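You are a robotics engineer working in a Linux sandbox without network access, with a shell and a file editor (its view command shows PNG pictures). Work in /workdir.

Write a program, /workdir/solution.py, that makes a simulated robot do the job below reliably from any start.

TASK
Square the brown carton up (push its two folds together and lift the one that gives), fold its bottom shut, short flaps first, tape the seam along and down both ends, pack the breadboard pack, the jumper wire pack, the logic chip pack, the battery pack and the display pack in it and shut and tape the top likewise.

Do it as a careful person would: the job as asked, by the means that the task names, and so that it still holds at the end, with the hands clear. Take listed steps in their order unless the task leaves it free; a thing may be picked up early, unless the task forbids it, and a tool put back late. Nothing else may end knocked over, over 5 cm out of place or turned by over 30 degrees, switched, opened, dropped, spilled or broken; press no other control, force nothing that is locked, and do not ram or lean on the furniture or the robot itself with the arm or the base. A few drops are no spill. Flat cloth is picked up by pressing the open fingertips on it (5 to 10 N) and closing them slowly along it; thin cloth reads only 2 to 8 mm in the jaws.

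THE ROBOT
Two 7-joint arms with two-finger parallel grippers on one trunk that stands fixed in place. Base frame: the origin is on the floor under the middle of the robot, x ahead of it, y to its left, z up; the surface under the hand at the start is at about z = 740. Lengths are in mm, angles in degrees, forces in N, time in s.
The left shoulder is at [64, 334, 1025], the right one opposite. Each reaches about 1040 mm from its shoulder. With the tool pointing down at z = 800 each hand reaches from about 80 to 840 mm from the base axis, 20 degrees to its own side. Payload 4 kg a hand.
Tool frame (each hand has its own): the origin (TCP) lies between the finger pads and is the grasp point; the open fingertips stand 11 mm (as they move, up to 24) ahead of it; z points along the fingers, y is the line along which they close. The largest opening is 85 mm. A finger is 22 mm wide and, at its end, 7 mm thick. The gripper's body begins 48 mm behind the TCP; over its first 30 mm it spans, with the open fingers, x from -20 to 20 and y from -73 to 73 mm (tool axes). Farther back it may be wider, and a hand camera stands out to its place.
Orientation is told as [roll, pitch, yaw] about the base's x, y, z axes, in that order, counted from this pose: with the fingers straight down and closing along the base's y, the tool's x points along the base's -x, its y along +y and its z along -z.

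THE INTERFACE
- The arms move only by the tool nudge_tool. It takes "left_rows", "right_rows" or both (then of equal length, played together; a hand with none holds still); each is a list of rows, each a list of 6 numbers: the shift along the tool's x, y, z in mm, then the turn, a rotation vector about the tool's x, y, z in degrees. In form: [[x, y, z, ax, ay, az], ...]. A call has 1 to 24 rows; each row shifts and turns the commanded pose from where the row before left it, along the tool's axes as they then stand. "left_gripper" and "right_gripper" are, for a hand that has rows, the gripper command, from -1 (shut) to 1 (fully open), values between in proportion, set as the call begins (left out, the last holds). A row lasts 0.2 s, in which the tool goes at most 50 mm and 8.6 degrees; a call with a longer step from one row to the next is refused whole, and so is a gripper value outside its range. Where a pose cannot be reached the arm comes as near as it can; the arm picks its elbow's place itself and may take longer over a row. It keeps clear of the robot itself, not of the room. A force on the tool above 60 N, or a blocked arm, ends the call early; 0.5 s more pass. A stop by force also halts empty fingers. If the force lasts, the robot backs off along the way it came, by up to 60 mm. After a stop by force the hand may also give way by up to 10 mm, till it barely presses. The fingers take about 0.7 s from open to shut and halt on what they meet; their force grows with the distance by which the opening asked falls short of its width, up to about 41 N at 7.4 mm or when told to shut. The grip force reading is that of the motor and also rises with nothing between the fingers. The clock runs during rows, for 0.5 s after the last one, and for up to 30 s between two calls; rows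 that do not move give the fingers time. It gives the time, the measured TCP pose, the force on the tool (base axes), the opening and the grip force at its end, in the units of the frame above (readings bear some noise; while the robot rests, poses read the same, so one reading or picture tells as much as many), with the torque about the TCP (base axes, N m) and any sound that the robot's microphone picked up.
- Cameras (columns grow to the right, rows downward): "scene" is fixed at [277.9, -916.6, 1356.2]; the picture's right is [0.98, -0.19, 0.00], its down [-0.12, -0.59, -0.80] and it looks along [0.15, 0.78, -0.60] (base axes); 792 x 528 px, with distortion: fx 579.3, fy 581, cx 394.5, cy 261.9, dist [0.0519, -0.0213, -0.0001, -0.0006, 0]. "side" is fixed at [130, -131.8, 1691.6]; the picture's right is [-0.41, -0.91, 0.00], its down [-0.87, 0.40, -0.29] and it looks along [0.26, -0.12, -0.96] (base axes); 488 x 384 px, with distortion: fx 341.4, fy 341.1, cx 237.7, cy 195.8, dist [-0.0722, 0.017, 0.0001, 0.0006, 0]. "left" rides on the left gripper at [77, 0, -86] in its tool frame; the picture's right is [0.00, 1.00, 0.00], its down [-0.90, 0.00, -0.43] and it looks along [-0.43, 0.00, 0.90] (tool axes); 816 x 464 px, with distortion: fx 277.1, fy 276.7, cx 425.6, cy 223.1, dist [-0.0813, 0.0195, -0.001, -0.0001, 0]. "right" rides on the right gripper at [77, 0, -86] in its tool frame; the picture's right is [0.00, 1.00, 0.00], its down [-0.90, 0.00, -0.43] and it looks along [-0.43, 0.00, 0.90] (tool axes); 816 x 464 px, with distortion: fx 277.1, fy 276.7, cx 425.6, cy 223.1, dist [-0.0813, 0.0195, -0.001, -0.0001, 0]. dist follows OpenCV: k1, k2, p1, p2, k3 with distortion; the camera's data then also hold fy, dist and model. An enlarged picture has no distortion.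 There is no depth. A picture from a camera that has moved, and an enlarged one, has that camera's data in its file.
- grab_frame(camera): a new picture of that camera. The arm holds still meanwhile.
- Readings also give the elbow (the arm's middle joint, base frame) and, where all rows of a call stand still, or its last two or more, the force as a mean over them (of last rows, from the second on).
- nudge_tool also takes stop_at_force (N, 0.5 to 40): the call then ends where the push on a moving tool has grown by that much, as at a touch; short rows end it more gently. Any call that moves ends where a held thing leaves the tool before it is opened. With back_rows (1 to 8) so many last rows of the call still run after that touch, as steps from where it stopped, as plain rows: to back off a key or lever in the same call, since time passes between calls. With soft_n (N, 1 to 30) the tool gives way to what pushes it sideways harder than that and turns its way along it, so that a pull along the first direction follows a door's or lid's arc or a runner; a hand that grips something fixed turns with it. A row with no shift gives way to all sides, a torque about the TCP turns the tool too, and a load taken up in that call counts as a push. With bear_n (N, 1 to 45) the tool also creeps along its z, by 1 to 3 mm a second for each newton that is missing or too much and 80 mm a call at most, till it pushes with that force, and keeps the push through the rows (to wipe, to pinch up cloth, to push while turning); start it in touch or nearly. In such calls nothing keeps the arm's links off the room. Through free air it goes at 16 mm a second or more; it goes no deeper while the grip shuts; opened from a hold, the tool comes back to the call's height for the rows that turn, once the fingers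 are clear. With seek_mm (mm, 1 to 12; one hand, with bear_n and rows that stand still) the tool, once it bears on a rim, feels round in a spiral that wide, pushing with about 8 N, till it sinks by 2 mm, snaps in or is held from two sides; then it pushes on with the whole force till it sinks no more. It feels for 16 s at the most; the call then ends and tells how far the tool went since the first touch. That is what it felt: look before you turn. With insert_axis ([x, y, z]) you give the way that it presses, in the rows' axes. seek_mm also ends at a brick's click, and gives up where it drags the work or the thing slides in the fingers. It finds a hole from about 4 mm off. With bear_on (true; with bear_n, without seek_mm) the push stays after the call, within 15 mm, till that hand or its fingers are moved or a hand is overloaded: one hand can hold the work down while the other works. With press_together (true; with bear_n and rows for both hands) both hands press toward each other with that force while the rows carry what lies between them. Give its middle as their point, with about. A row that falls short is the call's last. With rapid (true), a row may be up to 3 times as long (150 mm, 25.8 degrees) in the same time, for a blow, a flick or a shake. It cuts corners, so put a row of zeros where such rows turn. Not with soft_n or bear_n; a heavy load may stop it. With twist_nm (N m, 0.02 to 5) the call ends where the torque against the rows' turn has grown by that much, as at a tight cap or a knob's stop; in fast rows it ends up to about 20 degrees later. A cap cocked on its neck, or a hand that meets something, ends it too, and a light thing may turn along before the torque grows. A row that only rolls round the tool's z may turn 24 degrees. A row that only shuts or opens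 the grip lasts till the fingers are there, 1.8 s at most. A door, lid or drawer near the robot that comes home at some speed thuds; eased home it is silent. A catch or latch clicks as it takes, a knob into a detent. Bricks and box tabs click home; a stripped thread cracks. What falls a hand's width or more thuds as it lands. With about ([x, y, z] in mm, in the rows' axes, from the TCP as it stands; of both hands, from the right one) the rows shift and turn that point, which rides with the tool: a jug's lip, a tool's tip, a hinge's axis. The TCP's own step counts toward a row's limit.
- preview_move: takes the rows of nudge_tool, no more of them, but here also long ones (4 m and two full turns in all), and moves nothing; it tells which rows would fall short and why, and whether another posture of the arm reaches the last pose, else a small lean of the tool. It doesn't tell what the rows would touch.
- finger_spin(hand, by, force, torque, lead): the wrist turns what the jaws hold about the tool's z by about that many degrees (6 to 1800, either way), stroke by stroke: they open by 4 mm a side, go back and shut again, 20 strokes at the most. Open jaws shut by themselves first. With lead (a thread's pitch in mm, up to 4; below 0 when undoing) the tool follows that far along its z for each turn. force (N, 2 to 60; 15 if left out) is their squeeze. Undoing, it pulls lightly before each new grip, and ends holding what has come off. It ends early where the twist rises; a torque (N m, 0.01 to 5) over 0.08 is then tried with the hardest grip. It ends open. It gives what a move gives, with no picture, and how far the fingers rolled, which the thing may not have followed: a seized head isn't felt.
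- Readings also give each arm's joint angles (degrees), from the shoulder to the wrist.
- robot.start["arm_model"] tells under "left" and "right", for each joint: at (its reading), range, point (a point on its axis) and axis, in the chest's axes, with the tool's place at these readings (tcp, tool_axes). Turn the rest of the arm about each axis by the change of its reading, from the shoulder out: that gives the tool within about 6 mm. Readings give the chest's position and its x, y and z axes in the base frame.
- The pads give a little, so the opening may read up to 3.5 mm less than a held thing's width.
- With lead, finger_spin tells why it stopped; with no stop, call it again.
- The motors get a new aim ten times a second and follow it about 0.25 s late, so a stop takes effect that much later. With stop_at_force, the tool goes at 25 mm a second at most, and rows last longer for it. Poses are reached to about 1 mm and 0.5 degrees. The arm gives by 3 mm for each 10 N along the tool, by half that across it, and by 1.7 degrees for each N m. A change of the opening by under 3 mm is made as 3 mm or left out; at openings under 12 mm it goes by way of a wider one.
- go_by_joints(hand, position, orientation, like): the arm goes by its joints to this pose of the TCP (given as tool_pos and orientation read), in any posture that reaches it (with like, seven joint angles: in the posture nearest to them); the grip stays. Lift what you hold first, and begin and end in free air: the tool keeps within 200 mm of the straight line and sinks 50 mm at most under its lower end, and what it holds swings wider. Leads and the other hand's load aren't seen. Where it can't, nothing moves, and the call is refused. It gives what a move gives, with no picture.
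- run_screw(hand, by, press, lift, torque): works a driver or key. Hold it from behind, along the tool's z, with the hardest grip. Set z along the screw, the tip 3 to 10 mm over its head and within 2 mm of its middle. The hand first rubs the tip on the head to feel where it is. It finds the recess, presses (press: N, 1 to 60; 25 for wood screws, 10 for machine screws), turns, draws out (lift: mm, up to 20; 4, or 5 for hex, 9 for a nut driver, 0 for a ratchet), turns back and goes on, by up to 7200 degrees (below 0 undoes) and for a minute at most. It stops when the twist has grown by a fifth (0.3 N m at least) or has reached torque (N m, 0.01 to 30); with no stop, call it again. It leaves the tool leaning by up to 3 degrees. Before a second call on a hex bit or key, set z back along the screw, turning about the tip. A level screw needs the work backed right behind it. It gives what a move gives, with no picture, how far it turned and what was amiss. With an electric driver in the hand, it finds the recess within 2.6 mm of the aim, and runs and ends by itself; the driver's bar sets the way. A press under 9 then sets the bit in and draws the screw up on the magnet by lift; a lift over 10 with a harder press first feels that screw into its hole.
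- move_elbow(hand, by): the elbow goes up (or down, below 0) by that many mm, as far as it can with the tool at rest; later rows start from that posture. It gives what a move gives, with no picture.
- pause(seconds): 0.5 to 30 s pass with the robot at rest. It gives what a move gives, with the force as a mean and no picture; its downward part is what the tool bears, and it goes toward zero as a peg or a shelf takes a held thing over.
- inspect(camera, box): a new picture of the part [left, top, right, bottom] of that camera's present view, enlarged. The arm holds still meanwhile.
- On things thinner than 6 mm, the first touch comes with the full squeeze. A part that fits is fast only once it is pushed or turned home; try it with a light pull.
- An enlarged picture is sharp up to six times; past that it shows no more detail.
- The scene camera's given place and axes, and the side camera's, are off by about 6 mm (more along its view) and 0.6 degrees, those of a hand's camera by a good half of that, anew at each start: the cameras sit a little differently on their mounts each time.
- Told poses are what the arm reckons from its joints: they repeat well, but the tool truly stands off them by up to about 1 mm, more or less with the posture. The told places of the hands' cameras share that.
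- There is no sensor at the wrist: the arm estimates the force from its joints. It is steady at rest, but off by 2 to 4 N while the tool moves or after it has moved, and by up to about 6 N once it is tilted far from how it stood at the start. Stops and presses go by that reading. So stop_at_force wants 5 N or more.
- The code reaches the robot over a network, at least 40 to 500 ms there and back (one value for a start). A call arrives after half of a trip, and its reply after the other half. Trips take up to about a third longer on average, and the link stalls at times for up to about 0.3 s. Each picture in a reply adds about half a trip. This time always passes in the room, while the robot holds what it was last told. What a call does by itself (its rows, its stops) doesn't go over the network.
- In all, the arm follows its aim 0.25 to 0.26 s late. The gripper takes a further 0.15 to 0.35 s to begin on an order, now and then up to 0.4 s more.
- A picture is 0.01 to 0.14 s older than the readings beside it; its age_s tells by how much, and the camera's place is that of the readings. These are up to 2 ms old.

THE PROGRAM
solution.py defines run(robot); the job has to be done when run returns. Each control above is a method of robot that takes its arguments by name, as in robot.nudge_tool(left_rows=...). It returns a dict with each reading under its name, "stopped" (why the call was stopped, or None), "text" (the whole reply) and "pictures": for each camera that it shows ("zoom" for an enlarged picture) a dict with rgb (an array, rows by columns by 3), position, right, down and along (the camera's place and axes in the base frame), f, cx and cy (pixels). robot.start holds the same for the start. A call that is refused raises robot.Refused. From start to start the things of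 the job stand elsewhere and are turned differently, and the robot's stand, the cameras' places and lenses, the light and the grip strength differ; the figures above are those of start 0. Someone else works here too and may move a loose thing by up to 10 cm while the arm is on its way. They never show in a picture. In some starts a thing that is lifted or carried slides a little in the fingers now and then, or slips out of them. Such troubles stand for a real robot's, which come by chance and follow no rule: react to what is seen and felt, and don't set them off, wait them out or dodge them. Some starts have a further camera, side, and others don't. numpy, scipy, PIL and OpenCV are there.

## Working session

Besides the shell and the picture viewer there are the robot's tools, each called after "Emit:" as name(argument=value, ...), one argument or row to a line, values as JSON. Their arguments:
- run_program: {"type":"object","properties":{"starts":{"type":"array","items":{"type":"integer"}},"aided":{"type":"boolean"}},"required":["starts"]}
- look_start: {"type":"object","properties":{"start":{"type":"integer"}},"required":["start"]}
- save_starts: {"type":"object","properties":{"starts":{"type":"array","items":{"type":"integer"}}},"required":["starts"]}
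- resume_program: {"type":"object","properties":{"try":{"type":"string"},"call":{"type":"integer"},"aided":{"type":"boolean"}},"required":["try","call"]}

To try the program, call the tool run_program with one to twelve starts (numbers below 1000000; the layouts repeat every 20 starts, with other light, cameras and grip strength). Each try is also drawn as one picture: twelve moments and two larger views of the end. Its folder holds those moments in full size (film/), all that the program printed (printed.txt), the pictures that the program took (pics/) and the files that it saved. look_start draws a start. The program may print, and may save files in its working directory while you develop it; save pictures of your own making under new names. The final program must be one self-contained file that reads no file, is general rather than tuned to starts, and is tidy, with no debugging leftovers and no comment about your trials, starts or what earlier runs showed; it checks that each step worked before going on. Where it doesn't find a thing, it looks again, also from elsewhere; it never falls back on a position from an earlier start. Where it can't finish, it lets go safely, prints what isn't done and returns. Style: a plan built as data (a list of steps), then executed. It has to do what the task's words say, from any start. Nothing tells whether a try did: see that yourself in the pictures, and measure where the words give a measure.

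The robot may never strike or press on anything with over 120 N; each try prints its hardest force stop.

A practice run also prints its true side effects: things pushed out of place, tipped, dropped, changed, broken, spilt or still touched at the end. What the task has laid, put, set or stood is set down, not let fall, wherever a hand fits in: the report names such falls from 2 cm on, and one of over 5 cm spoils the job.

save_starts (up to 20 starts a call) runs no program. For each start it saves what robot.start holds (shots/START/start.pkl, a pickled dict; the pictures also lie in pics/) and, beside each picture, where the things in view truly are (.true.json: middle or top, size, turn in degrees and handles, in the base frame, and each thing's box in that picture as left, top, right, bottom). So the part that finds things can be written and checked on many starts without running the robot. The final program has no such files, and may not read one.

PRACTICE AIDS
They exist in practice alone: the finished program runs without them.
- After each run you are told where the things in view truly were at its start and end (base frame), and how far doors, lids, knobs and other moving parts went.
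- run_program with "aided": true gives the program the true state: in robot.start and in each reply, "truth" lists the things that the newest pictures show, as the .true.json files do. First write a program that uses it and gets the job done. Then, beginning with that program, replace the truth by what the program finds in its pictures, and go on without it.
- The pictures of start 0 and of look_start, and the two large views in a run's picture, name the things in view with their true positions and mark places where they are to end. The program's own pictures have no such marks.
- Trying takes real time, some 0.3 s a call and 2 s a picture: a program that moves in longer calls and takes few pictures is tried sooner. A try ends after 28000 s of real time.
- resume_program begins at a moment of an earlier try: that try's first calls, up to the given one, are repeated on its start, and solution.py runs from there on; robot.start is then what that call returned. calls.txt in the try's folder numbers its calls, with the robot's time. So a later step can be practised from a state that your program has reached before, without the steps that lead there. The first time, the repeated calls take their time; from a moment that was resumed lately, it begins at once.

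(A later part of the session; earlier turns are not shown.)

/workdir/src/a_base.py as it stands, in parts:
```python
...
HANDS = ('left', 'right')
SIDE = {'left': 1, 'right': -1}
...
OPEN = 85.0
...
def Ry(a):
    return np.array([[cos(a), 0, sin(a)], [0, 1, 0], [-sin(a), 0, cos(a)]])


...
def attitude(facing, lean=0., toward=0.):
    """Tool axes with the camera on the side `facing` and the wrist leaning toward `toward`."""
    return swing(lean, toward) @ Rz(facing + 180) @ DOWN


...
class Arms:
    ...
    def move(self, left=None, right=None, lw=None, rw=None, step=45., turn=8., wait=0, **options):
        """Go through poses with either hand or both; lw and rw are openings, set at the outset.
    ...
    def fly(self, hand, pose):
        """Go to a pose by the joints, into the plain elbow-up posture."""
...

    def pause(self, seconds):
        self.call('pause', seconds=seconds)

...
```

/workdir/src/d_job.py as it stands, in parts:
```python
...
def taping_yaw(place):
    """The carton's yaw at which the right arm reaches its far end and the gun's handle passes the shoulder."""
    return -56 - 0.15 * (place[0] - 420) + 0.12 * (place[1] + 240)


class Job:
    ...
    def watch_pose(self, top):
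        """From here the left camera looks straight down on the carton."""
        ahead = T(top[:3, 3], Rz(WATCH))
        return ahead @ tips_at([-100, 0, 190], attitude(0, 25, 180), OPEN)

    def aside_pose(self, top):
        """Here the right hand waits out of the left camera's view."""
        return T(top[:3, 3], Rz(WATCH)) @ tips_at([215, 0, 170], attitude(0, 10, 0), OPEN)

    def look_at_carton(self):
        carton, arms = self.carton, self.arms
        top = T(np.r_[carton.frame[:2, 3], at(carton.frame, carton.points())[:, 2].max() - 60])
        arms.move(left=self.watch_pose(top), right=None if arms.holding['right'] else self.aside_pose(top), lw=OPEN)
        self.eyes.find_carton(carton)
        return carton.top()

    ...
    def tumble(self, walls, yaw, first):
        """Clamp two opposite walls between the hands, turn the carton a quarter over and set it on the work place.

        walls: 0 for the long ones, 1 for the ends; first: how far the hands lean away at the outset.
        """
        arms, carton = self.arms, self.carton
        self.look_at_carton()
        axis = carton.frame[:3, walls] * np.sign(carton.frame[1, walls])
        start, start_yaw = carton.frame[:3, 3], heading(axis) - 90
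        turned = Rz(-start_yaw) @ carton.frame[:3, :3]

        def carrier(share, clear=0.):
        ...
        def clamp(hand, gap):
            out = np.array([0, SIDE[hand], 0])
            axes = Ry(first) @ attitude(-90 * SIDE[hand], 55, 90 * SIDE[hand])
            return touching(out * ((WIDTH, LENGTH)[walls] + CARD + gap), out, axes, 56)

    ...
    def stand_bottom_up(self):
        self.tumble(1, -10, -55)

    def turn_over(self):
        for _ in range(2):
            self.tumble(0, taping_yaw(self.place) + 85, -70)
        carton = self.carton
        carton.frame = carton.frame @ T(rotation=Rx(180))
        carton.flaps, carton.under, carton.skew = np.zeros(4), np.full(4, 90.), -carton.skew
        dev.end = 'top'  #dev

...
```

```bash
cd /workdir && cat src/c_view.py src/c_eyes.py src/c_truth.py src/z_dev.py dev/m3.py build
```

```text
# ---------------------------------------------------------------- pictures

class View:
    """A picture with its camera. `mount` corrects the camera's told pose, in the camera's own axes."""

    def __init__(self, picture, mount=np.eye(4)):
        self.rgb = picture['rgb']
        axes = np.stack([picture['right'], picture['down'], picture['along']], 1)
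        self.told = T(picture['position'], Rotation.from_matrix(axes).as_matrix())
        self.pose = self.told @ mount
        self.lens = np.array([[picture['f'], 0, picture['cx']], [0, picture.get('fy', picture['f']), picture['cy']],
                              [0, 0, 1.]])
        self.dist = np.array(picture.get('dist', np.zeros(5)), float)
        self.size = np.array(self.rgb.shape[1::-1])
        self.smooth = cv2.GaussianBlur(self.rgb.astype(np.float32), (0, 0), 0.8)

    def pixels(self, points):
        local = at(inv(self.pose), np.reshape(points, (-1, 3)))
        x, y = local[:, :2].T / np.maximum(local[:, 2], 1)
        k1, k2, p1, p2, k3 = self.dist
        r = np.minimum(x * x + y * y, 5)
        gain = 1 + r * (k1 + r * (k2 + r * k3))
        bent = np.stack([x * gain + 2 * p1 * x * y + p2 * (r + 2 * x * x),
                         y * gain + 2 * p2 * x * y + p1 * (r + 2 * y * y)], 1)
        return bent * np.diag(self.lens)[:2] + self.lens[:2, 2]

    def rays(self, pixels):
        flat = cv2.undistortPointsIter(np.reshape(pixels, (-1, 1, 2)).astype(float), self.lens, self.dist,
                                       None, None, (3, 20, 1e-6)).reshape(-1, 2)
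        return np.c_[flat, np.ones(len(flat))] @ self.pose[:3, :3].T

    def on_level(self, pixels, height):
        """Where the pixels' rays meet a level plane."""
        rays = self.rays(pixels)
        return self.pose[:3, 3] + rays * (height - self.pose[2, 3]) / np.minimum(rays[:, 2:], -1e-3)

    def inside(self, pixels, margin=3):
        return ((pixels >= margin) & (pixels < self.size - margin)).all(-1)

    def sample(self, image, pixels):
        pixels = np.asarray(pixels, np.float32)
        return cv2.remap(image, pixels[..., 0], pixels[..., 1], cv2.INTER_LINEAR, borderMode=cv2.BORDER_REPLICATE)

    def edges(self, image, points, beyond, reach):
        """Where the image falls most steeply on the way from each point toward its partner in `beyond`.

        Returns the pixels found, the directions of search and the steepness there.
        """
        start = self.pixels(points)
        way = self.pixels(beyond) - start
        way /= np.maximum(norm(way, axis=1, keepdims=True), 1e-9)
        steps = np.arange(-reach - 1, reach + 1.01, 0.5)
        profile = self.sample(image, start[:, None] + way[:, None] * steps[:, None])
        fall = profile[:, :-2] - profile[:, 2:]
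        best, rows = fall[:, 1:-1].argmax(1) + 1, np.arange(len(start))
        before, peak, after = (fall[rows, best + k] for k in (-1, 0, 1))
        between = np.clip((after - before) / np.maximum(2 * (2 * peak - before - after), 1e-9), -1, 1)
        found = start + way * (steps[best + 1] + 0.5 * between)[:, None]
        return found, way, np.where(self.inside(found) & self.inside(start), peak, 0)


def fit_outline(view, image, outline, start, reaches, least, spread):
    """Fit the numbers of a model so that its outline lies on the image's falling edges.

    outline(numbers) gives points on the edges and points just beyond them; spread tells how far each
    number may be expected from its start. Returns the numbers and the share of the outline that fits.
    """
    numbers = start = np.array(start, float)
    for reach in reaches:
        found, way, steepness = view.edges(image, *outline(numbers), reach)
        seen = steepness > least

        def misses(trial):
            off = ((view.pixels(outline(trial)[0]) - found) * way).sum(1)
            return np.r_[off[seen], (trial - start) / spread]

        result = least_squares(misses, numbers, loss='cauchy', f_scale=max(0.4, reach / 8), max_nfev=25)
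        numbers = result.x
    return numbers, (abs(result.fun[:seen.sum()]) < 1.2).sum() / len(seen)


def line(a, b, out, count):
    """Points along an edge, and points just beyond it."""
    points = np.linspace(a, b, count)
    return points, points + 0.3 * np.asarray(out, float)


def joined(lines):
    return tuple(np.concatenate(part) for part in zip(*lines))


def find_mount(picture, tool):
    """How a hand's camera sits off its told place, from the light strips on the sides of the open fingers."""
    view = View(picture)
    light = view.smooth.sum(2)

    def outline(shift):
        lines = []
        for side in (-1, 1):
            inner, outer = side * 44.25, side * 49.5
            lines += [line([FINGER, inner, -24], [FINGER, inner, 4], [0, -side, 0], 20),
                      line([FINGER, outer, -25], [FINGER, outer, -14], [0, side, 0], 10),
                      line([FINGER, inner + 1.2 * side, -26.5], [FINGER, outer - 1.2 * side, -26.5], [0, 0, -1], 14)]
        return [at(tool, points + shift) for points in joined(lines)]

    grid = np.mgrid[-12:12.1:1.5, -12:12.1:1.5, -15:15.1:1.5].reshape(3, -1).T
    points, beyond = outline(np.zeros(3))
    points = points + (grid @ tool[:3, :3].T)[:, None]
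    inner, outer = (view.sample(light, view.pixels(points + sign * 5 * (beyond - outline(np.zeros(3))[0]))
                                .reshape(len(grid), -1, 2)) for sign in (-1, 1))
    best = np.clip(np.log((inner + 20) / (outer + 20)), -1, 0.5).mean(1).argmax()
    shift, share = fit_outline(view, light, outline, grid[best], (6, 5, 4, 3, 2), 0.02 * np.median(inner[best]), 10)
    return T(view.told[:3, :3].T @ tool[:3, :3] @ -shift), share


def red_patches(view):
    """The outlines of the red patches in a picture, the largest first."""
    red, green, blue = np.moveaxis(view.smooth, 2, 0)
    mask = (green < 0.55 * red) & (blue < 0.5 * red) & (red > 30) & (green - blue < 0.17 * red)
    mask = cv2.morphologyEx(mask.astype(np.uint8), cv2.MORPH_OPEN, np.ones((3, 3), np.uint8))
    patches = cv2.findContours(mask, cv2.RETR_EXTERNAL, cv2.CHAIN_APPROX_NONE)[0]
    return sorted((p[:, 0].astype(float) for p in patches if cv2.contourArea(p) > 60), key=len, reverse=True)


def dark_ring(view, patch):
    """The middle of the dark line round a patch."""
    rim = patch[view.inside(patch, 7)][::2]
    out = rim - patch.mean(0)
    out /= norm(out, axis=1, keepdims=True)
    steps = np.arange(-4, 5.01, 0.25)
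    darkest = view.sample(view.smooth[..., 0], rim[:, None] + out[:, None] * steps[:, None]).argmin(1)
    return (rim + out * steps[darkest, None])[(darkest > 2) & (darkest < len(steps) - 3)]


def off_hub(view, ring, gun):
    """How far the ring's pixels lie from the hub's rim, with the gun at this pose."""
    into = inv(gun @ T(HUB_AT))
    rays, eye = view.rays(ring) @ into[:3, :3].T, at(into, view.pose[:3, 3])
    return norm(eye[:2] - rays[:, :2] * eye[2] / rays[:, 2:], axis=1) - HUB


def gun_on_table(view):
    """The pose of the gun as it lies, from its red hub and handle."""
    level = TABLE + GUN_HEIGHT
    patches = red_patches(view)[:8]
    for patch in patches:
        middle = view.on_level(patch, level + HUB_AT[2])[:, :2]
        if not 1.6 * HUB < np.ptp(middle, axis=0).max() < 2.4 * HUB:
            continue
        ring = dark_ring(view, patch)
        if len(ring) < 15:
            continue
        fit = least_squares(lambda xy: off_hub(view, ring, T(np.r_[xy - HUB_AT[:2], level])), middle.mean(0),
                            loss='soft_l1', f_scale=0.5)
        if np.percentile(abs(fit.fun), 70) > 1.8:
            continue
        for other in patches:
            rim = view.on_level(other, level + 10)[:, :2]
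            centre, size, turn = cv2.minAreaRect(rim.astype(np.float32))
            back = np.array(centre) - fit.x
            if other is not patch and 95 < max(size) < 160 and min(size) < 50 and 105 < norm(back) < 155:
                along = turn + (90 if size[1] > size[0] else 0)
                axes = Rz(heading(-back) + wrap(along - heading(-back), 180))
                return T(np.r_[fit.x - (axes @ HUB_AT)[:2], level], axes)
    return None


def gun_in_hand(view, tool, grip):
    """The tool's pose in the gun's frame, from the hub as the holding hand's camera sees it."""
    def slid(numbers):
        return T(HANDLE_AT + numbers[:3], Ry(numbers[3]) @ Rx(numbers[4])) @ T(-HANDLE_AT)

    gun = tool @ inv(grip)
    expected = view.pixels(at(gun, HUB_AT))[0]
    for patch in red_patches(view)[:3]:
        if norm(patch.mean(0) - expected) < 110 and np.ptp(patch[:, 0]) > 110:
            ring = dark_ring(view, patch)
            if len(ring) > 50:
                fit = least_squares(lambda numbers: off_hub(view, ring, gun @ slid(numbers)), np.zeros(5),
                                    loss='soft_l1', f_scale=0.2)
                if np.percentile(abs(fit.fun), 70) < 0.4:
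                    return inv(slid(fit.x * [1, 1, 1, 1, 0])) @ grip
    return None


class Eyes:
    def __init__(self, arms):
        self.arms=arms; self.mount={'left':T([1.79,1.04,-3.54]),'right':T([5.86,4.63,7.06])}
    def view(self,hand): return View(self.arms.picture(hand),self.mount[hand])
    def find_carton(self, c):
        self.arms.picture('left'); dev.keep('carton',c)
        if not dev.dry: dev.true_carton(c)
    def find_gun(self, g):
        v=self.view('right'); dev.keep('gun',g)
        if dev.dry: return g
        f=gun_on_table(v); t=dev.true_gun(); dev.log('  gun',None if f is None else (f1((inv(t)@f)[:3,3]),round(heading((inv(t)@f)[:3,0]),1)))
        return t if f is None else f
    def find_grip(self, grip):
        v=self.view('right')
        if dev.dry: return T(HANDLE_AT,attitude(0,38,180))
        f=gun_in_hand(v,self.arms.pose('right'),grip)
        dev.log('  grip',None if f is None else (f1(at(GUN_GRIP@inv(f),ROLLER_AT)-ROLLER_AT),'lean %.1f'%norm(lean_and_facing(f)[0])))
        return grip if f is None else f
    def find_pack(self, hand, name, guess):
        self.arms.picture(hand); dev.keep(name,guess)
        if dev.dry: return guess
        if name not in dev.fresh: self.arms.picture('scene')
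        t=dev.truth[name]; dev.log('  ',name,t['centre'],t['yaw'],t['tilt']); return T(t['centre'],Rz(t['yaw']+90))
import pickle, copy, traceback
np.set_printoptions(precision=1, suppress=True, linewidth=170)
def f1(v): return '('+','.join('%.1f'%x for x in v)+')'
class Dev:
    dry=False
    def __init__(s): s.n=0; s.truth={}; s.fresh=set(); s.static={}; s.kept=[]; s.end='bottom'; s.only=None; s.zooms=True
    def log(s,*a):
        with open('log.txt','a') as f: f.write(' '.join(str(x) for x in a)+'\n')
    def eat(s,r):
        s.fresh=set()
        for t in r.get('truth',[]) or []: s.truth[t['name']]=t; s.fresh.add(t['name'])
    def called(s,arms,name,r):
        s.n+=1; s.eat(r)
        for l in r['text'].split('\n'):
            k=l.split(':')[0]
            if l and not any(k.endswith(x) for x in ('tool_pos','orientation','wrist_force','moment','opening','gripper_force','joint angles','elbow','chest position','chest axes','mean force','stops so far',"tool's z of")) and k!='t' and name in('nudge_tool','go_by_joints','pause'):
                s.log('  TXT#%d'%s.n,l[:200].replace("the force on the tool changed by as much as was asked; the commanded pose now lies on the row's line, as far along as the tool got",'touch'))
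    def cs(s):
        o=[]
        for n in sorted(s.fresh):
            t=s.truth[n]
            if n=='brown carton': o.append('C(%d,%d,%d)y%d t%d'%(*t['centre'],t['yaw'],t['tilt']))
            elif n.startswith('brown carton') and 'now' in t:
                k=''.join(w[0] for w in n.split()[2:])
                if k in('bw','rw') or (k=='lw' and abs(t['now']-90)<1.5): continue
                if abs(t['now'])>=1.5 and abs(t['now']-90)>=1: o.append(k+'=%d'%round(t['now']))
        return ' '.join(o)
    def note(s,tag,*extra):
        a=s.job.arms; R=s.job.carton.frame[:3,:3].T if s.job.carton is not None and s.job.carton.frame[2,2]>.9 else np.eye(3)
        o='%s #%d t%.0f'%(tag,s.n,a.now['t'])
        for h in HANDS: o+=' |%s d%s F%s w%.0f'%(h[0],f1(R@a.give(h)),'('+','.join('%.0f'%x for x in R@a.force(h))+')',a.opening(h))
        if a.holding['right']: o+=' M%.2f'%(R@a.now['right_moment'])[0]
        s.log(o,'|',s.cs(),*extra)
    def zoom(s,top,size=480,c='scene'):
        if s.dry or not s.zooms: return
        a=s.job.arms
        if c not in s.static: s.static[c]=a.picture(c)
        pic=s.static[c]; P=top[:3,3]-pic['position']; z=P@pic['along']
        u,v=pic['cx']+pic['f']*(P@pic['right'])/z,pic['cy']+pic['f']*(P@pic['down'])/z; w=size/z*pic['f']/2
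        H,W=pic['rgb'].shape[:2]; hh=w*H/W
        u=np.clip(u,min(w,W/2),max(W-w,W/2)); v=np.clip(v,min(hh,H/2),max(H-hh,H/2))
        a.call('inspect',camera=c,box=[int(max(0,u-w)),int(max(0,v-hh)),int(min(W,u+w)),int(min(H,v+hh))])
    def keep(s,kind,x):
        s.kept.append(dict(n=s.n,kind=kind,guess=copy.deepcopy(x.__dict__ if hasattr(x,'__dict__') else x),truth={n:s.truth[n] for n in s.fresh},t=s.job.arms.now['t'],now={k:v for k,v in s.job.arms.now.items() if k not in('pictures','truth','arm_model')}))
        pickle.dump(s.kept,open('kept.pkl','wb'))
    def true_gun(s):
        if 'red tape gun' not in s.fresh: s.job.arms.picture('scene')
        t=s.truth['red tape gun']; return T(t['centre'],Rz(t['yaw']))
    def true_carton(s,c):
        N={'front':'brown carton',**{k:'brown carton %s wall'%k for k in('back','left','right')}}
        seen={n:s.truth[n] for n in s.fresh}
        def wall(k):
            if N[k] in seen: return np.array(seen[N[k]]['centre'])
        for cam in ('scene','right'):
            if all(wall(k) is not None for k in N): break
            s.job.arms.picture(cam); seen.update({n:s.truth[n] for n in s.fresh})
        W={k:wall(k) for k in N}
        for k,o,p,q in (('front','back','left','right'),('back','front','left','right'),('left','right','front','back'),('right','left','front','back')):
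            if W[k] is None and all(W[j] is not None for j in (o,p,q)): W[k]=W[p]+W[q]-W[o]
        if any(v is None for v in W.values()): s.log('  truth incomplete',list(seen)); return
        mid=sum(W.values())/4; y=W['left']-W['right']; x=W['back']-W['front']; ny,nx=('right','left'),('front','back')
        if y@c.frame[:3,1]<0: y=-y; ny=ny[::-1]
        if x@c.frame[:3,0]<0: x=-x; nx=nx[::-1]
        y/=norm(y); c.skew=float(np.degrees(np.arcsin(x@y/norm(x)))); x=x-y*(x@y); x/=norm(x)
        R=np.stack([x,y,np.cross(x,y)],1); D=R@c.frame[:3,:3].T; d=mid-c.frame[:3,3]; dy=heading(D[:,0]+[D[1,1],-D[0,1],0])
        c.frame=T(np.r_[mid[:2],c.frame[2,3]],Rz(dy)@c.frame[:3,:3])
        for i,k in enumerate(nx+ny):
            t=seen.get('brown carton %s %s flap'%(k,s.end))
            if t: c.flaps[i]=t['now']
        s.log('  carton #%d'%s.n,f1(mid),'yaw %.1f moved'%heading(R[:,0]),f1(d),'%.1f skew %.1f flaps'%(dy,c.skew),f1(c.flaps))
dev=Dev()
def run(robot):
    dev.dry=type(robot).__name__=='Dry'; dev.eat(robot.start)
    job=dev.job=Job(robot)
    try: main(job)
    except Trouble as e:
        dev.log('TROUBLE',e,traceback.format_exc()[-500:]); dev.note('trouble',job.arms.now['left_joint angles'],job.arms.now['right_joint angles']); job.arms.picture('scene')
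PK={'breadboard pack':(479,35,753),'jumper wire pack':(499,118,758),'logic chip pack':(365,47,756),'battery pack':(397,128,757),'display pack':(306,138,755)}
PLACE=(390,-235.)
def main(job):
    a=job.arms
    job.flat=T([382,-163,740],Rz(13)); job.place=np.array(PLACE,float); job.gun=job.gun_home=T([405,-512,769],Rz(7))
    job.packs={n:T(p,Rz(173)) for n,p in PK.items()}
    for h in HANDS: a.fly(h,tips_at([400,-60 if h=='left' else -420,960],attitude(0 if h=='left' else -30),OPEN))
    job.square_carton(); job.stand_bottom_up()
    for bend in (125,103):
        job.turn_carton(ACROSS)
        if bend==103:
            job.look_at_carton()
            for n in PACKS: job.pack(n)
        job.fold_short_flaps(bend); job.turn_carton(taping_yaw(job.place)); job.fold_long_flaps(); job.tape_seam()
        if bend==125: job.turn_over()
    job.look_at_carton()
#!/bin/bash
# build main.py [eyes.py]: development build
cd /workdir; cat src/a_base.py src/b_model.py src/c_view.py src/c_eyes.py ${2:-src/c_truth.py} src/d_job.py src/z_dev.py $1 > solution.py
```

```bash
cd /workdir && cat dev/dry2.py dev/kin2.py dev/opt3.py dev/last.sh
```

```text
"""dry2.py start [code]: run solution.py on an ideal robot"""
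from dry import *
class Dry2(Dry): pass
def patch():
    old=Dry.nudge_tool
    def nt(s,**a):
        job=s.G['dev'].job; s.held=job.grip if job.arms.holding['right']==22 else None
        for k in a:
            if k.endswith('rows'):
                r=np.array(a[k]); assert len(r)<=24 and np.linalg.norm(r[:,:3],axis=1).max()<=50 and np.linalg.norm(r[:,3:],axis=1).max()<=8.6
        s.lastw=dict(s.w); r=old(s,**a)
        for h in HANDS:
            if s.w[h]<1 and s.P[h][2,3]<800 and s.lastw[h]>30: r[h+'_opening']=s.w[h]=(22 if s.P[h][1,3]<-420 else s.lastw[h]-18)
        return r
    Dry.nudge_tool=nt
patch()
os.makedirs('/tmp/dry',exist_ok=True); os.chdir('/tmp/dry'); open('log.txt','w')
rb=Dry(int(sys.argv[1])); G={'__name__':'sol'}; exec(open('/workdir/solution.py').read(),G); rb.G=G
if len(sys.argv)>2: exec(sys.argv[2])
G['run'](rb); print('t',rb.t,'calls',rb.n)
L=open('log.txt').read(); [print('  ',k[1],'%.0f'%v[0],*v[1:]) for k,v in list(rb.W.items())[:14]]; print(L[L.find('TROUBLE'):] if 'TROUBLE' in L else '')
import numpy as np
from lib1 import *
from builtins import print
import kin
L1,L2,L3=421.,314.5,309.5
SH={'left':np.array([60,330,1025.]),'right':np.array([60,-330,1025.])}
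SG={'left':np.array([-1,1,1,1,1,1,1]),'right':np.array([1,1,-1,1,-1,1,-1])}
LIM=kin.LIM
def chain(h,q):
    q=np.array(q)*SG[h]; return Rz(q[0])@Ry(q[1])@Rz(q[2])@Ry(q[3])@Rz(q[4])@Ry(q[5])@Rz(q[6])
RT={h:chain(h,kin.M[h]['at']).T@np.array(kin.M[h]['tool_axes']).T for h in SH}
RT={h:np.round(RT[h]) for h in RT}
SW=np.radians(np.arange(-120,121,5.))
def wrap(a): return (a+180)%360-180
def sols(h,P):
    """array [swivel, flip(2), 7], elbow positions; None if out of reach"""
    W=P[:3,3]-L3*P[:3,2]; d=W-SH[h]; D=np.linalg.norm(d)
    c4=(D*D-L1*L1-L2*L2)/(2*L1*L2)
    if abs(c4)>1: return None
    q4=np.degrees(np.arccos(c4)); n=d/D; up=np.array([0,0,1.])-n*n[2]; up/=np.linalg.norm(up); sd=np.cross(n,up)
    a=(L1*L1-L2*L2+D*D)/(2*D); r=np.sqrt(L1*L1-a*a)
    E=a*n+r*(np.cos(SW)[:,None]*up+np.sin(SW)[:,None]*sd); u=E/L1; f=(d-E)/L2
    y=np.cross(u,f); y/=np.linalg.norm(y,axis=1,keepdims=True)
    q1=np.arctan2(u[:,1],u[:,0]); q2=np.arccos(u[:,2]); y2=np.stack([-np.sin(q1),np.cos(q1),0*q1],1)
    q3=np.arctan2(np.sum(np.cross(y2,y)*u,1),np.sum(y2*y,1))
    R4=np.stack([np.cross(y,f),y,f],2); Mx=np.transpose(R4,(0,2,1))@(P[:3,:3]@RT[h].T)
    q6=np.arccos(np.clip(Mx[:,2,2],-1,1)); q5=np.arctan2(Mx[:,1,2],Mx[:,0,2]); q7=np.arctan2(Mx[:,2,1],-Mx[:,2,0])
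    Q=np.degrees(np.stack([q1,q2,q3,0*q1+np.radians(q4),q5,q6,q7],1))
    Q2=Q.copy(); Q2[:,4]+=180; Q2[:,5]*=-1; Q2[:,6]+=180
    return wrap(np.stack([Q,Q2],1)*SG[h]),E+SH[h],W
def margin(h,P,flip=None,roll=True):
    s=sols(h,P)
    if s is None: return -99,None
    Q,E,W=s; m=np.minimum(Q-LIM[:,0],LIM[:,1]-Q)
    if not roll: m=m[:,:,:6]
    m=m.min(2); m=np.minimum(m,((E[:,2]-860)/5)[:,None])
    if flip is not None: m[:,1-flip]=-99
    i=np.unravel_index(m.argmax(),m.shape); return m[i],Q[i]
if __name__=='__main__':
    print(RT)
    for h in SH: print(margin(h,kin.fk(h,kin.M[h]['at'])[0]))
from lib1 import *
from kin2 import sols,LIM,SW
import builtins; print=builtins.print
def mg(h,P):
    s=sols(h,P)
    if s is None: return -99
    Q,E,W=s; Q=Q[:,0]; m=np.minimum(Q-LIM[:,0],LIM[:,1]-Q).min(1); m=np.minimum(m,(E[:,2]-900)/5); m=np.minimum(m,np.abs(Q[:,5])-10); m[np.abs(np.degrees(SW))>60]=-99
    return m.max()
AZ=np.arange(-90,91,5)
def rng(h,x,y,yaw,tilt,half,zs):
    ok=np.array([min(mg(h,clamp_pose(T([x,y,z],Rz(yaw)),SIDE[h],half+g,tilt,az,56)) for z,g in zs)>5 for az in AZ])
    runs=[];i=0
    while i<len(AZ):
        if ok[i]:
            j=i
            while j+1<len(AZ) and ok[j+1]: j+=1
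            runs.append('%d..%d'%(AZ[i],AZ[j])); i=j
        i+=1
    return '%-18s'%','.join(runs)
for tilt in (32,40):
  print('tilt',tilt,'end walls')
  for x,y in ((385,-240),(470,-200),(470,-300)):
    print(x,y,*[' y%d L %s R %s'%(yaw,rng('left',x,y,yaw,tilt,100,((820,0),(820,50),(930,0))),rng('right',x,y,yaw,tilt,100,((820,0),(820,50),(930,0)))) for yaw in (-15,0,15)])
  print('long walls')
  for x,y in ((385,-200),(385,-285),(470,-230)):
    print(x,y,*[' y%d L %s R %s'%(yaw,rng('left',x,y,yaw,tilt,70,((790,0),(820,50),(930,0))),rng('right',x,y,yaw,tilt,70,((790,0),(820,50),(930,0)))) for yaw in (10,25,40)])
#!/bin/bash
# last.sh [cols width npics]: print log of newest run and montage its pictures
rm -f /workdir/view/a.png; d=${D:-$(ls -d /workdir/runs/* | tail -1)}; echo $d; cut -c1-${CW:-190} $d/log.txt | tail -${N:-60}; tail -5 $d/printed.txt
cd $d/pics; f=$(ls *.png | grep -v '^000' | grep -E "${G:-.}" | tail -${3:-6}); [ -n "$f" ] && /workdir/dev/mont.py /workdir/view/a.png ${1:-3} ${2:-500} $f
```

View /workdir/start0/pics/000_scene.png

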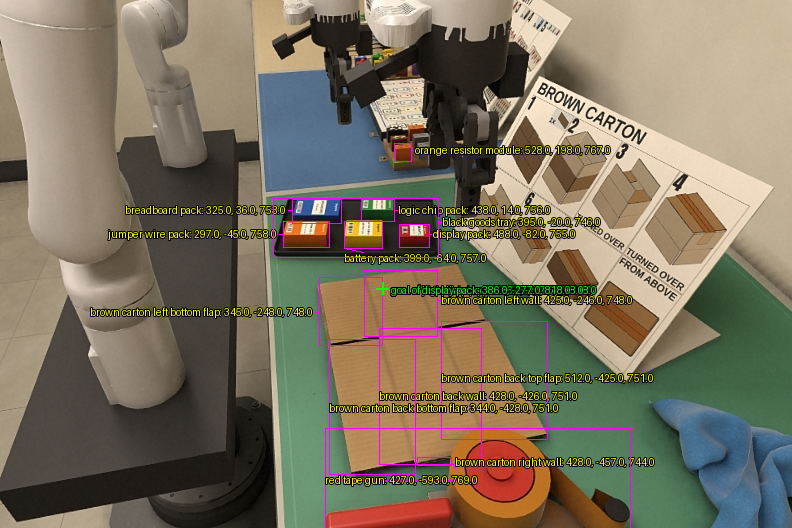

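```bash
cd /workdir && cat dev/dry.py; cat dev/lay.py; ./py dev/lay.py
```

```text
"""dry.py: run solution.py on an ideal robot, tracking joint margins"""
import sys,pickle,runpy,os,builtins
import lib1,col
from lib1 import *
print=builtins.print
class Dry:
    class Refused(Exception): pass
    def __init__(s,start,truth=()):
        s.start=pickle.load(open('/workdir/shots/%d/start.pkl'%start,'rb')); s.t=0; s.truth=list(truth)
        s.P={h:T(s.start[h+'_tool_pos'],rpy2R(s.start[h+'_orientation'])) for h in HANDS}
        s.q={h:np.array(s.start[h+'_joint angles']) for h in HANDS}; s.w={h:85. for h in HANDS}; s.low={h:99 for h in HANDS}; s.n=0; s.held=None
    def tag(s):
        import traceback
        return [f.name+':%d'%f.lineno for f in traceback.extract_stack() if f.filename=='<string>' and f.name not in('call','move','move_one','both','roll','run','main')][-2:]
    W={}
    def warn(s,h,m,q):
        t=s.tag(); k=(t[-1].split(':')[0],h,s.G['dev'].end)
        if k not in s.W or m<s.W[k][0]: s.W[k]=(m,t,s.n+1,q)
    def rep(s):
        r=dict(t=s.t,text='',stopped=None,truth=s.truth,pictures={}); s.n+=1
        for h in HANDS:
            r.update({h+'_tool_pos':s.P[h][:3,3].copy(),h+'_orientation':R2rpy(s.P[h][:3,:3]),h+'_wrist_force':[0,0,0],h+'_opening':s.w[h],h+'_joint angles':s.q[h],h+'_gripper_force':0,h+'_moment':[0,0,0]})
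        return r
    def track(s,h,far=False):
        S=sols(h,s.P[h])
        if S is None: return -99
        Q=S[0].reshape(-1,7); Q=s.q[h]+wrap(Q-s.q[h]); m=np.minimum(Q-LIM[:,0],LIM[:,1]-Q).min(1)
        d=np.linalg.norm(Q-s.q[h],axis=1); i=(d-(0 if far else 1.2)*np.minimum(m,20)).argmin(); s.q[h]=Q[i]; return m[i]
    def nudge_tool(s,**a):
        lo={h:(99,0) for h in HANDS}; near=(99,)
        for h in HANDS:
            if h+'_gripper' in a: s.w[h]=42.5*(a[h+'_gripper']+1)
        n=len(a.get('left_rows',a.get('right_rows')))
        for k in range(n):
            for h in HANDS:
                if h+'_rows' not in a: continue
                r=a[h+'_rows'][k]
                s.P[h]=s.P[h]@T(r[:3],Rot.from_rotvec(r[3:],degrees=True).as_matrix()); m=s.track(h)
                if m<lo[h][0]: lo[h]=m,s.q[h]
            A={h:col.arm(h,s.P[h],s.q[h],s.w[h]) for h in HANDS}
            if s.held is not None: A['right']=np.vstack([A['right'],col.put(col.gun(),s.P['right']@inv(s.held))])
            g=col.gap(A['left'],A['right'])
            if g[0]<near[0]: near=g
        for h in HANDS:
            if lo[h][0]<3: s.warn(h,lo[h][0],np.round(lo[h][1]))
        if near[0]<7: s.warn('gap',near[0],np.round(near[1]))
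        s.t+=.8+.2*n; return s.rep()
    def go_by_joints(s,hand,position,orientation,like=None):
        s.P[hand]=T(position,rpy2R(orientation)); old=s.q[hand]
        if like is not None: s.q[hand]=np.array(like)
        s.track(hand,True); s.t+=1+np.abs(old-s.q[hand]).max()/30; return s.rep()
    def pause(s,seconds): s.t+=seconds; return s.rep()
    def grab_frame(s,camera): r=s.rep(); r['pictures']={camera:s.start['pictures'].get(camera)}; return r
    def inspect(s,camera,box): r=s.rep(); r['pictures']={'zoom':s.start['pictures'].get(camera)}; return r
if __name__=='__main__':
    os.makedirs('/tmp/dry',exist_ok=True); os.chdir('/tmp/dry'); open('log.txt','w')
    import json,glob
    st=int(sys.argv[1]); tr=[t for f in glob.glob('/workdir/shots/%d/pics/*.true.json'%st) for t in json.load(open(f))['things']]
    rb=Dry(st,tr)
    if len(sys.argv)>2: exec(sys.argv[2])
    runpy.run_path('/workdir/solution.py')['run'](rb); print('t',rb.t,'calls',rb.n)
    print(''.join(l for l in open('log.txt') if 'fly' in l and 'margin' in l))
import json,glob,numpy as np,cv2
def things(i):
    d={}
    for f in glob.glob('/workdir/shots/%d/pics/*.true.json'%i):
        for t in json.load(open(f))['things']: d[t['name']]=t
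    return d
if __name__=='__main__':
    ims=[]
    for i in range(20):
        d=things(i); im=np.full((330,420,3),255,np.uint8)
        def px(p): return (int((350-p[1])*.36),int((850-p[0])*.4))
        def poly(c,yaw,pts,col):
            a=np.radians(yaw); R=np.array([[np.cos(a),-np.sin(a)],[np.sin(a),np.cos(a)]])
            cv2.polylines(im,[np.array([px(np.array(c[:2])+R@p) for p in pts])],True,col,1)
        for x in range(200,801,100): cv2.line(im,px((x,350)),px((x,-800)),(225,225,225)); cv2.putText(im,str(x),px((x,350)),0,.3,(0,0,0))
        for y in range(-700,301,100): cv2.line(im,px((850,y)),px((50,y)),(225,225,225)); cv2.putText(im,str(y),px((60,y+30)),0,.3,(0,0,0))
        for n,t in d.items():
            c=t.get('centre'); 
            if n=='brown carton': poly(c,t['yaw']+90,[(-122,106),(122,106),(122,-256),(-122,-256)],(20,80,150)); cv2.circle(im,px(c),2,(20,80,150),-1)
            elif n=='red tape gun': poly(c,t['yaw'],[(-153,-30),(-153,-8),(-17,-8),(0,45),(37,61),(75,45),(153,-50),(141,-63),(37,-47)],(0,0,255))
            elif 'brown carton' in n: pass
            elif c is not None and 'size' in t:
                s=t['size']; poly(c,t.get('yaw',0),[(-s[0]/2,-s[1]/2),(s[0]/2,-s[1]/2),(s[0]/2,s[1]/2),(-s[0]/2,s[1]/2)],(0,0,0) if 'tray' in n else (200,100,0) if 'pack' in n else (0,160,0))
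        poly((410,-210),0,[(-78,109),(78,109),(78,-109),(-78,-109)],(255,0,255))
        cv2.putText(im,str(i),(380,20),0,.6,(0,0,0)); ims.append(im)
    cv2.imwrite('/workdir/view/a.png',np.vstack([np.hstack(ims[k:k+4]) for k in range(0,20,4)]))
```

View /workdir/view/a.png

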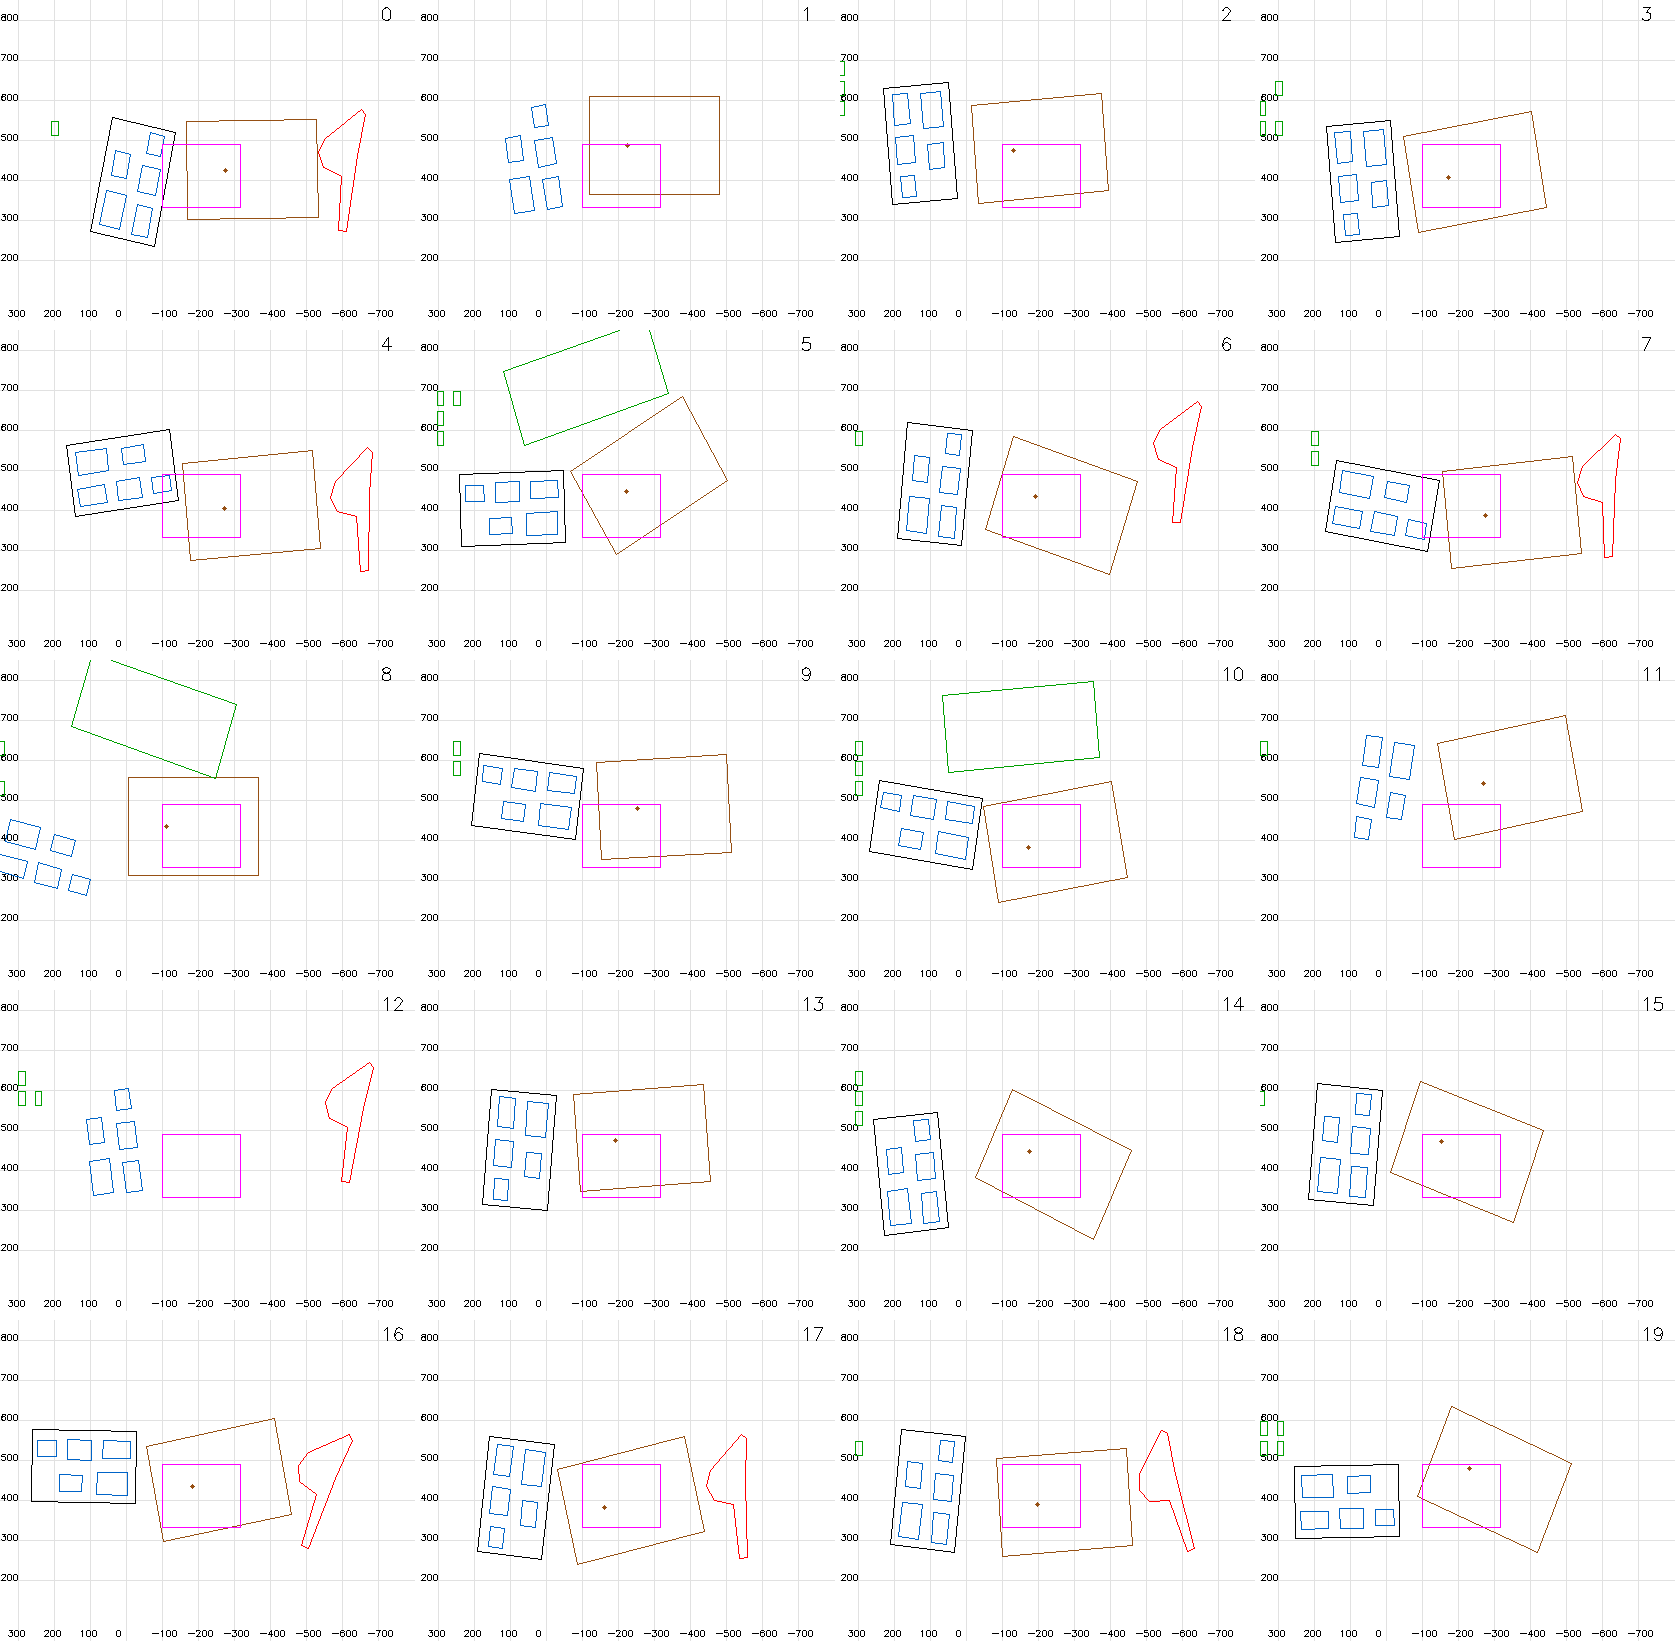

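```bash
cd /workdir && python3 - <<'E'
import re
p='src/d_job.py'; s=open(p).read()
s=s.replace("walls: 0 for the long ones, 1 for the ends; first: how far the hands lean away at the outset.","walls: 0 for the long ones, 1 for the ends; first: how far each hand leans away at the outset.")
s=s.replace("axes = Ry(first) @ attitude(-90 * SIDE[hand], 55, 90 * SIDE[hand])","axes = Ry(first[hand]) @ attitude(-90 * SIDE[hand], 58, 90 * SIDE[hand])")
s=s.replace("self.tumble(1, -10, -55)","self.tumble(1, -10, {'left': -35, 'right': -55})")
s=s.replace("""        for _ in range(2):
            self.tumble(0, taping_yaw(self.place) + 85, -70)""","""        for yaw in (15, 20):
            self.tumble(0, yaw, {'left': -10, 'right': -65})""")
s=s.replace("""        arms.move(left=self.watch_pose(top), right=None if arms.holding['right'] else self.aside_pose(top), lw=OPEN)
""","""        arms.go(left=self.watch_pose(top), right=None if arms.holding['right'] else self.aside_pose(top), lw=OPEN)
""")
open(p,'w').write(s)
p='src/a_base.py'; s=open(p).read()
s=s.replace("""    def pause(self, seconds):""","""    def go(self, **goals):
        \"\"\"Move through free air, by the joints for a hand whose wrist has turned over.\"\"\"
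        for hand in HANDS:
            joints = self.now[hand + '_joint angles']
            if goals.get(hand) is not None and (joints[5] < 0 or abs(joints[4]) > 110):
                self.fly(hand, goals[hand])
        self.move(**goals)

    def pause(self, seconds):""")
open(p,'w').write(s)
E
./build dev/m3.py && time ./py dev/dry2.py 17 "G['PLACE']=(390,-235)"
```

```text
t 594.7901343596313 calls 282
   left -9 ['stand_bottom_up:694', 'tumble:678'] 17 [ 49.  38.   8. 154.  16. -76.  37.]
   right -17 ['stand_bottom_up:694', 'tumble:678'] 17 [-76.  61. -41.  96. -27.  74. 192.]
   right -2 ['tape_seam:939'] 96 [-76.  53. -91.  72.   0. 119. -64.]
   right 1 ['tape_seam:943', 'put_gun_down:881'] 104 [-120.   62.  -76.  144.  102.   23.  -26.]
   right 1 ['tape_seam:943', 'put_gun_down:881'] 278 [-121.   66.  -80.  144.   99.   28.  -24.]

real	0m3.346s
user	0m3.345s
sys	0m0.108s
```

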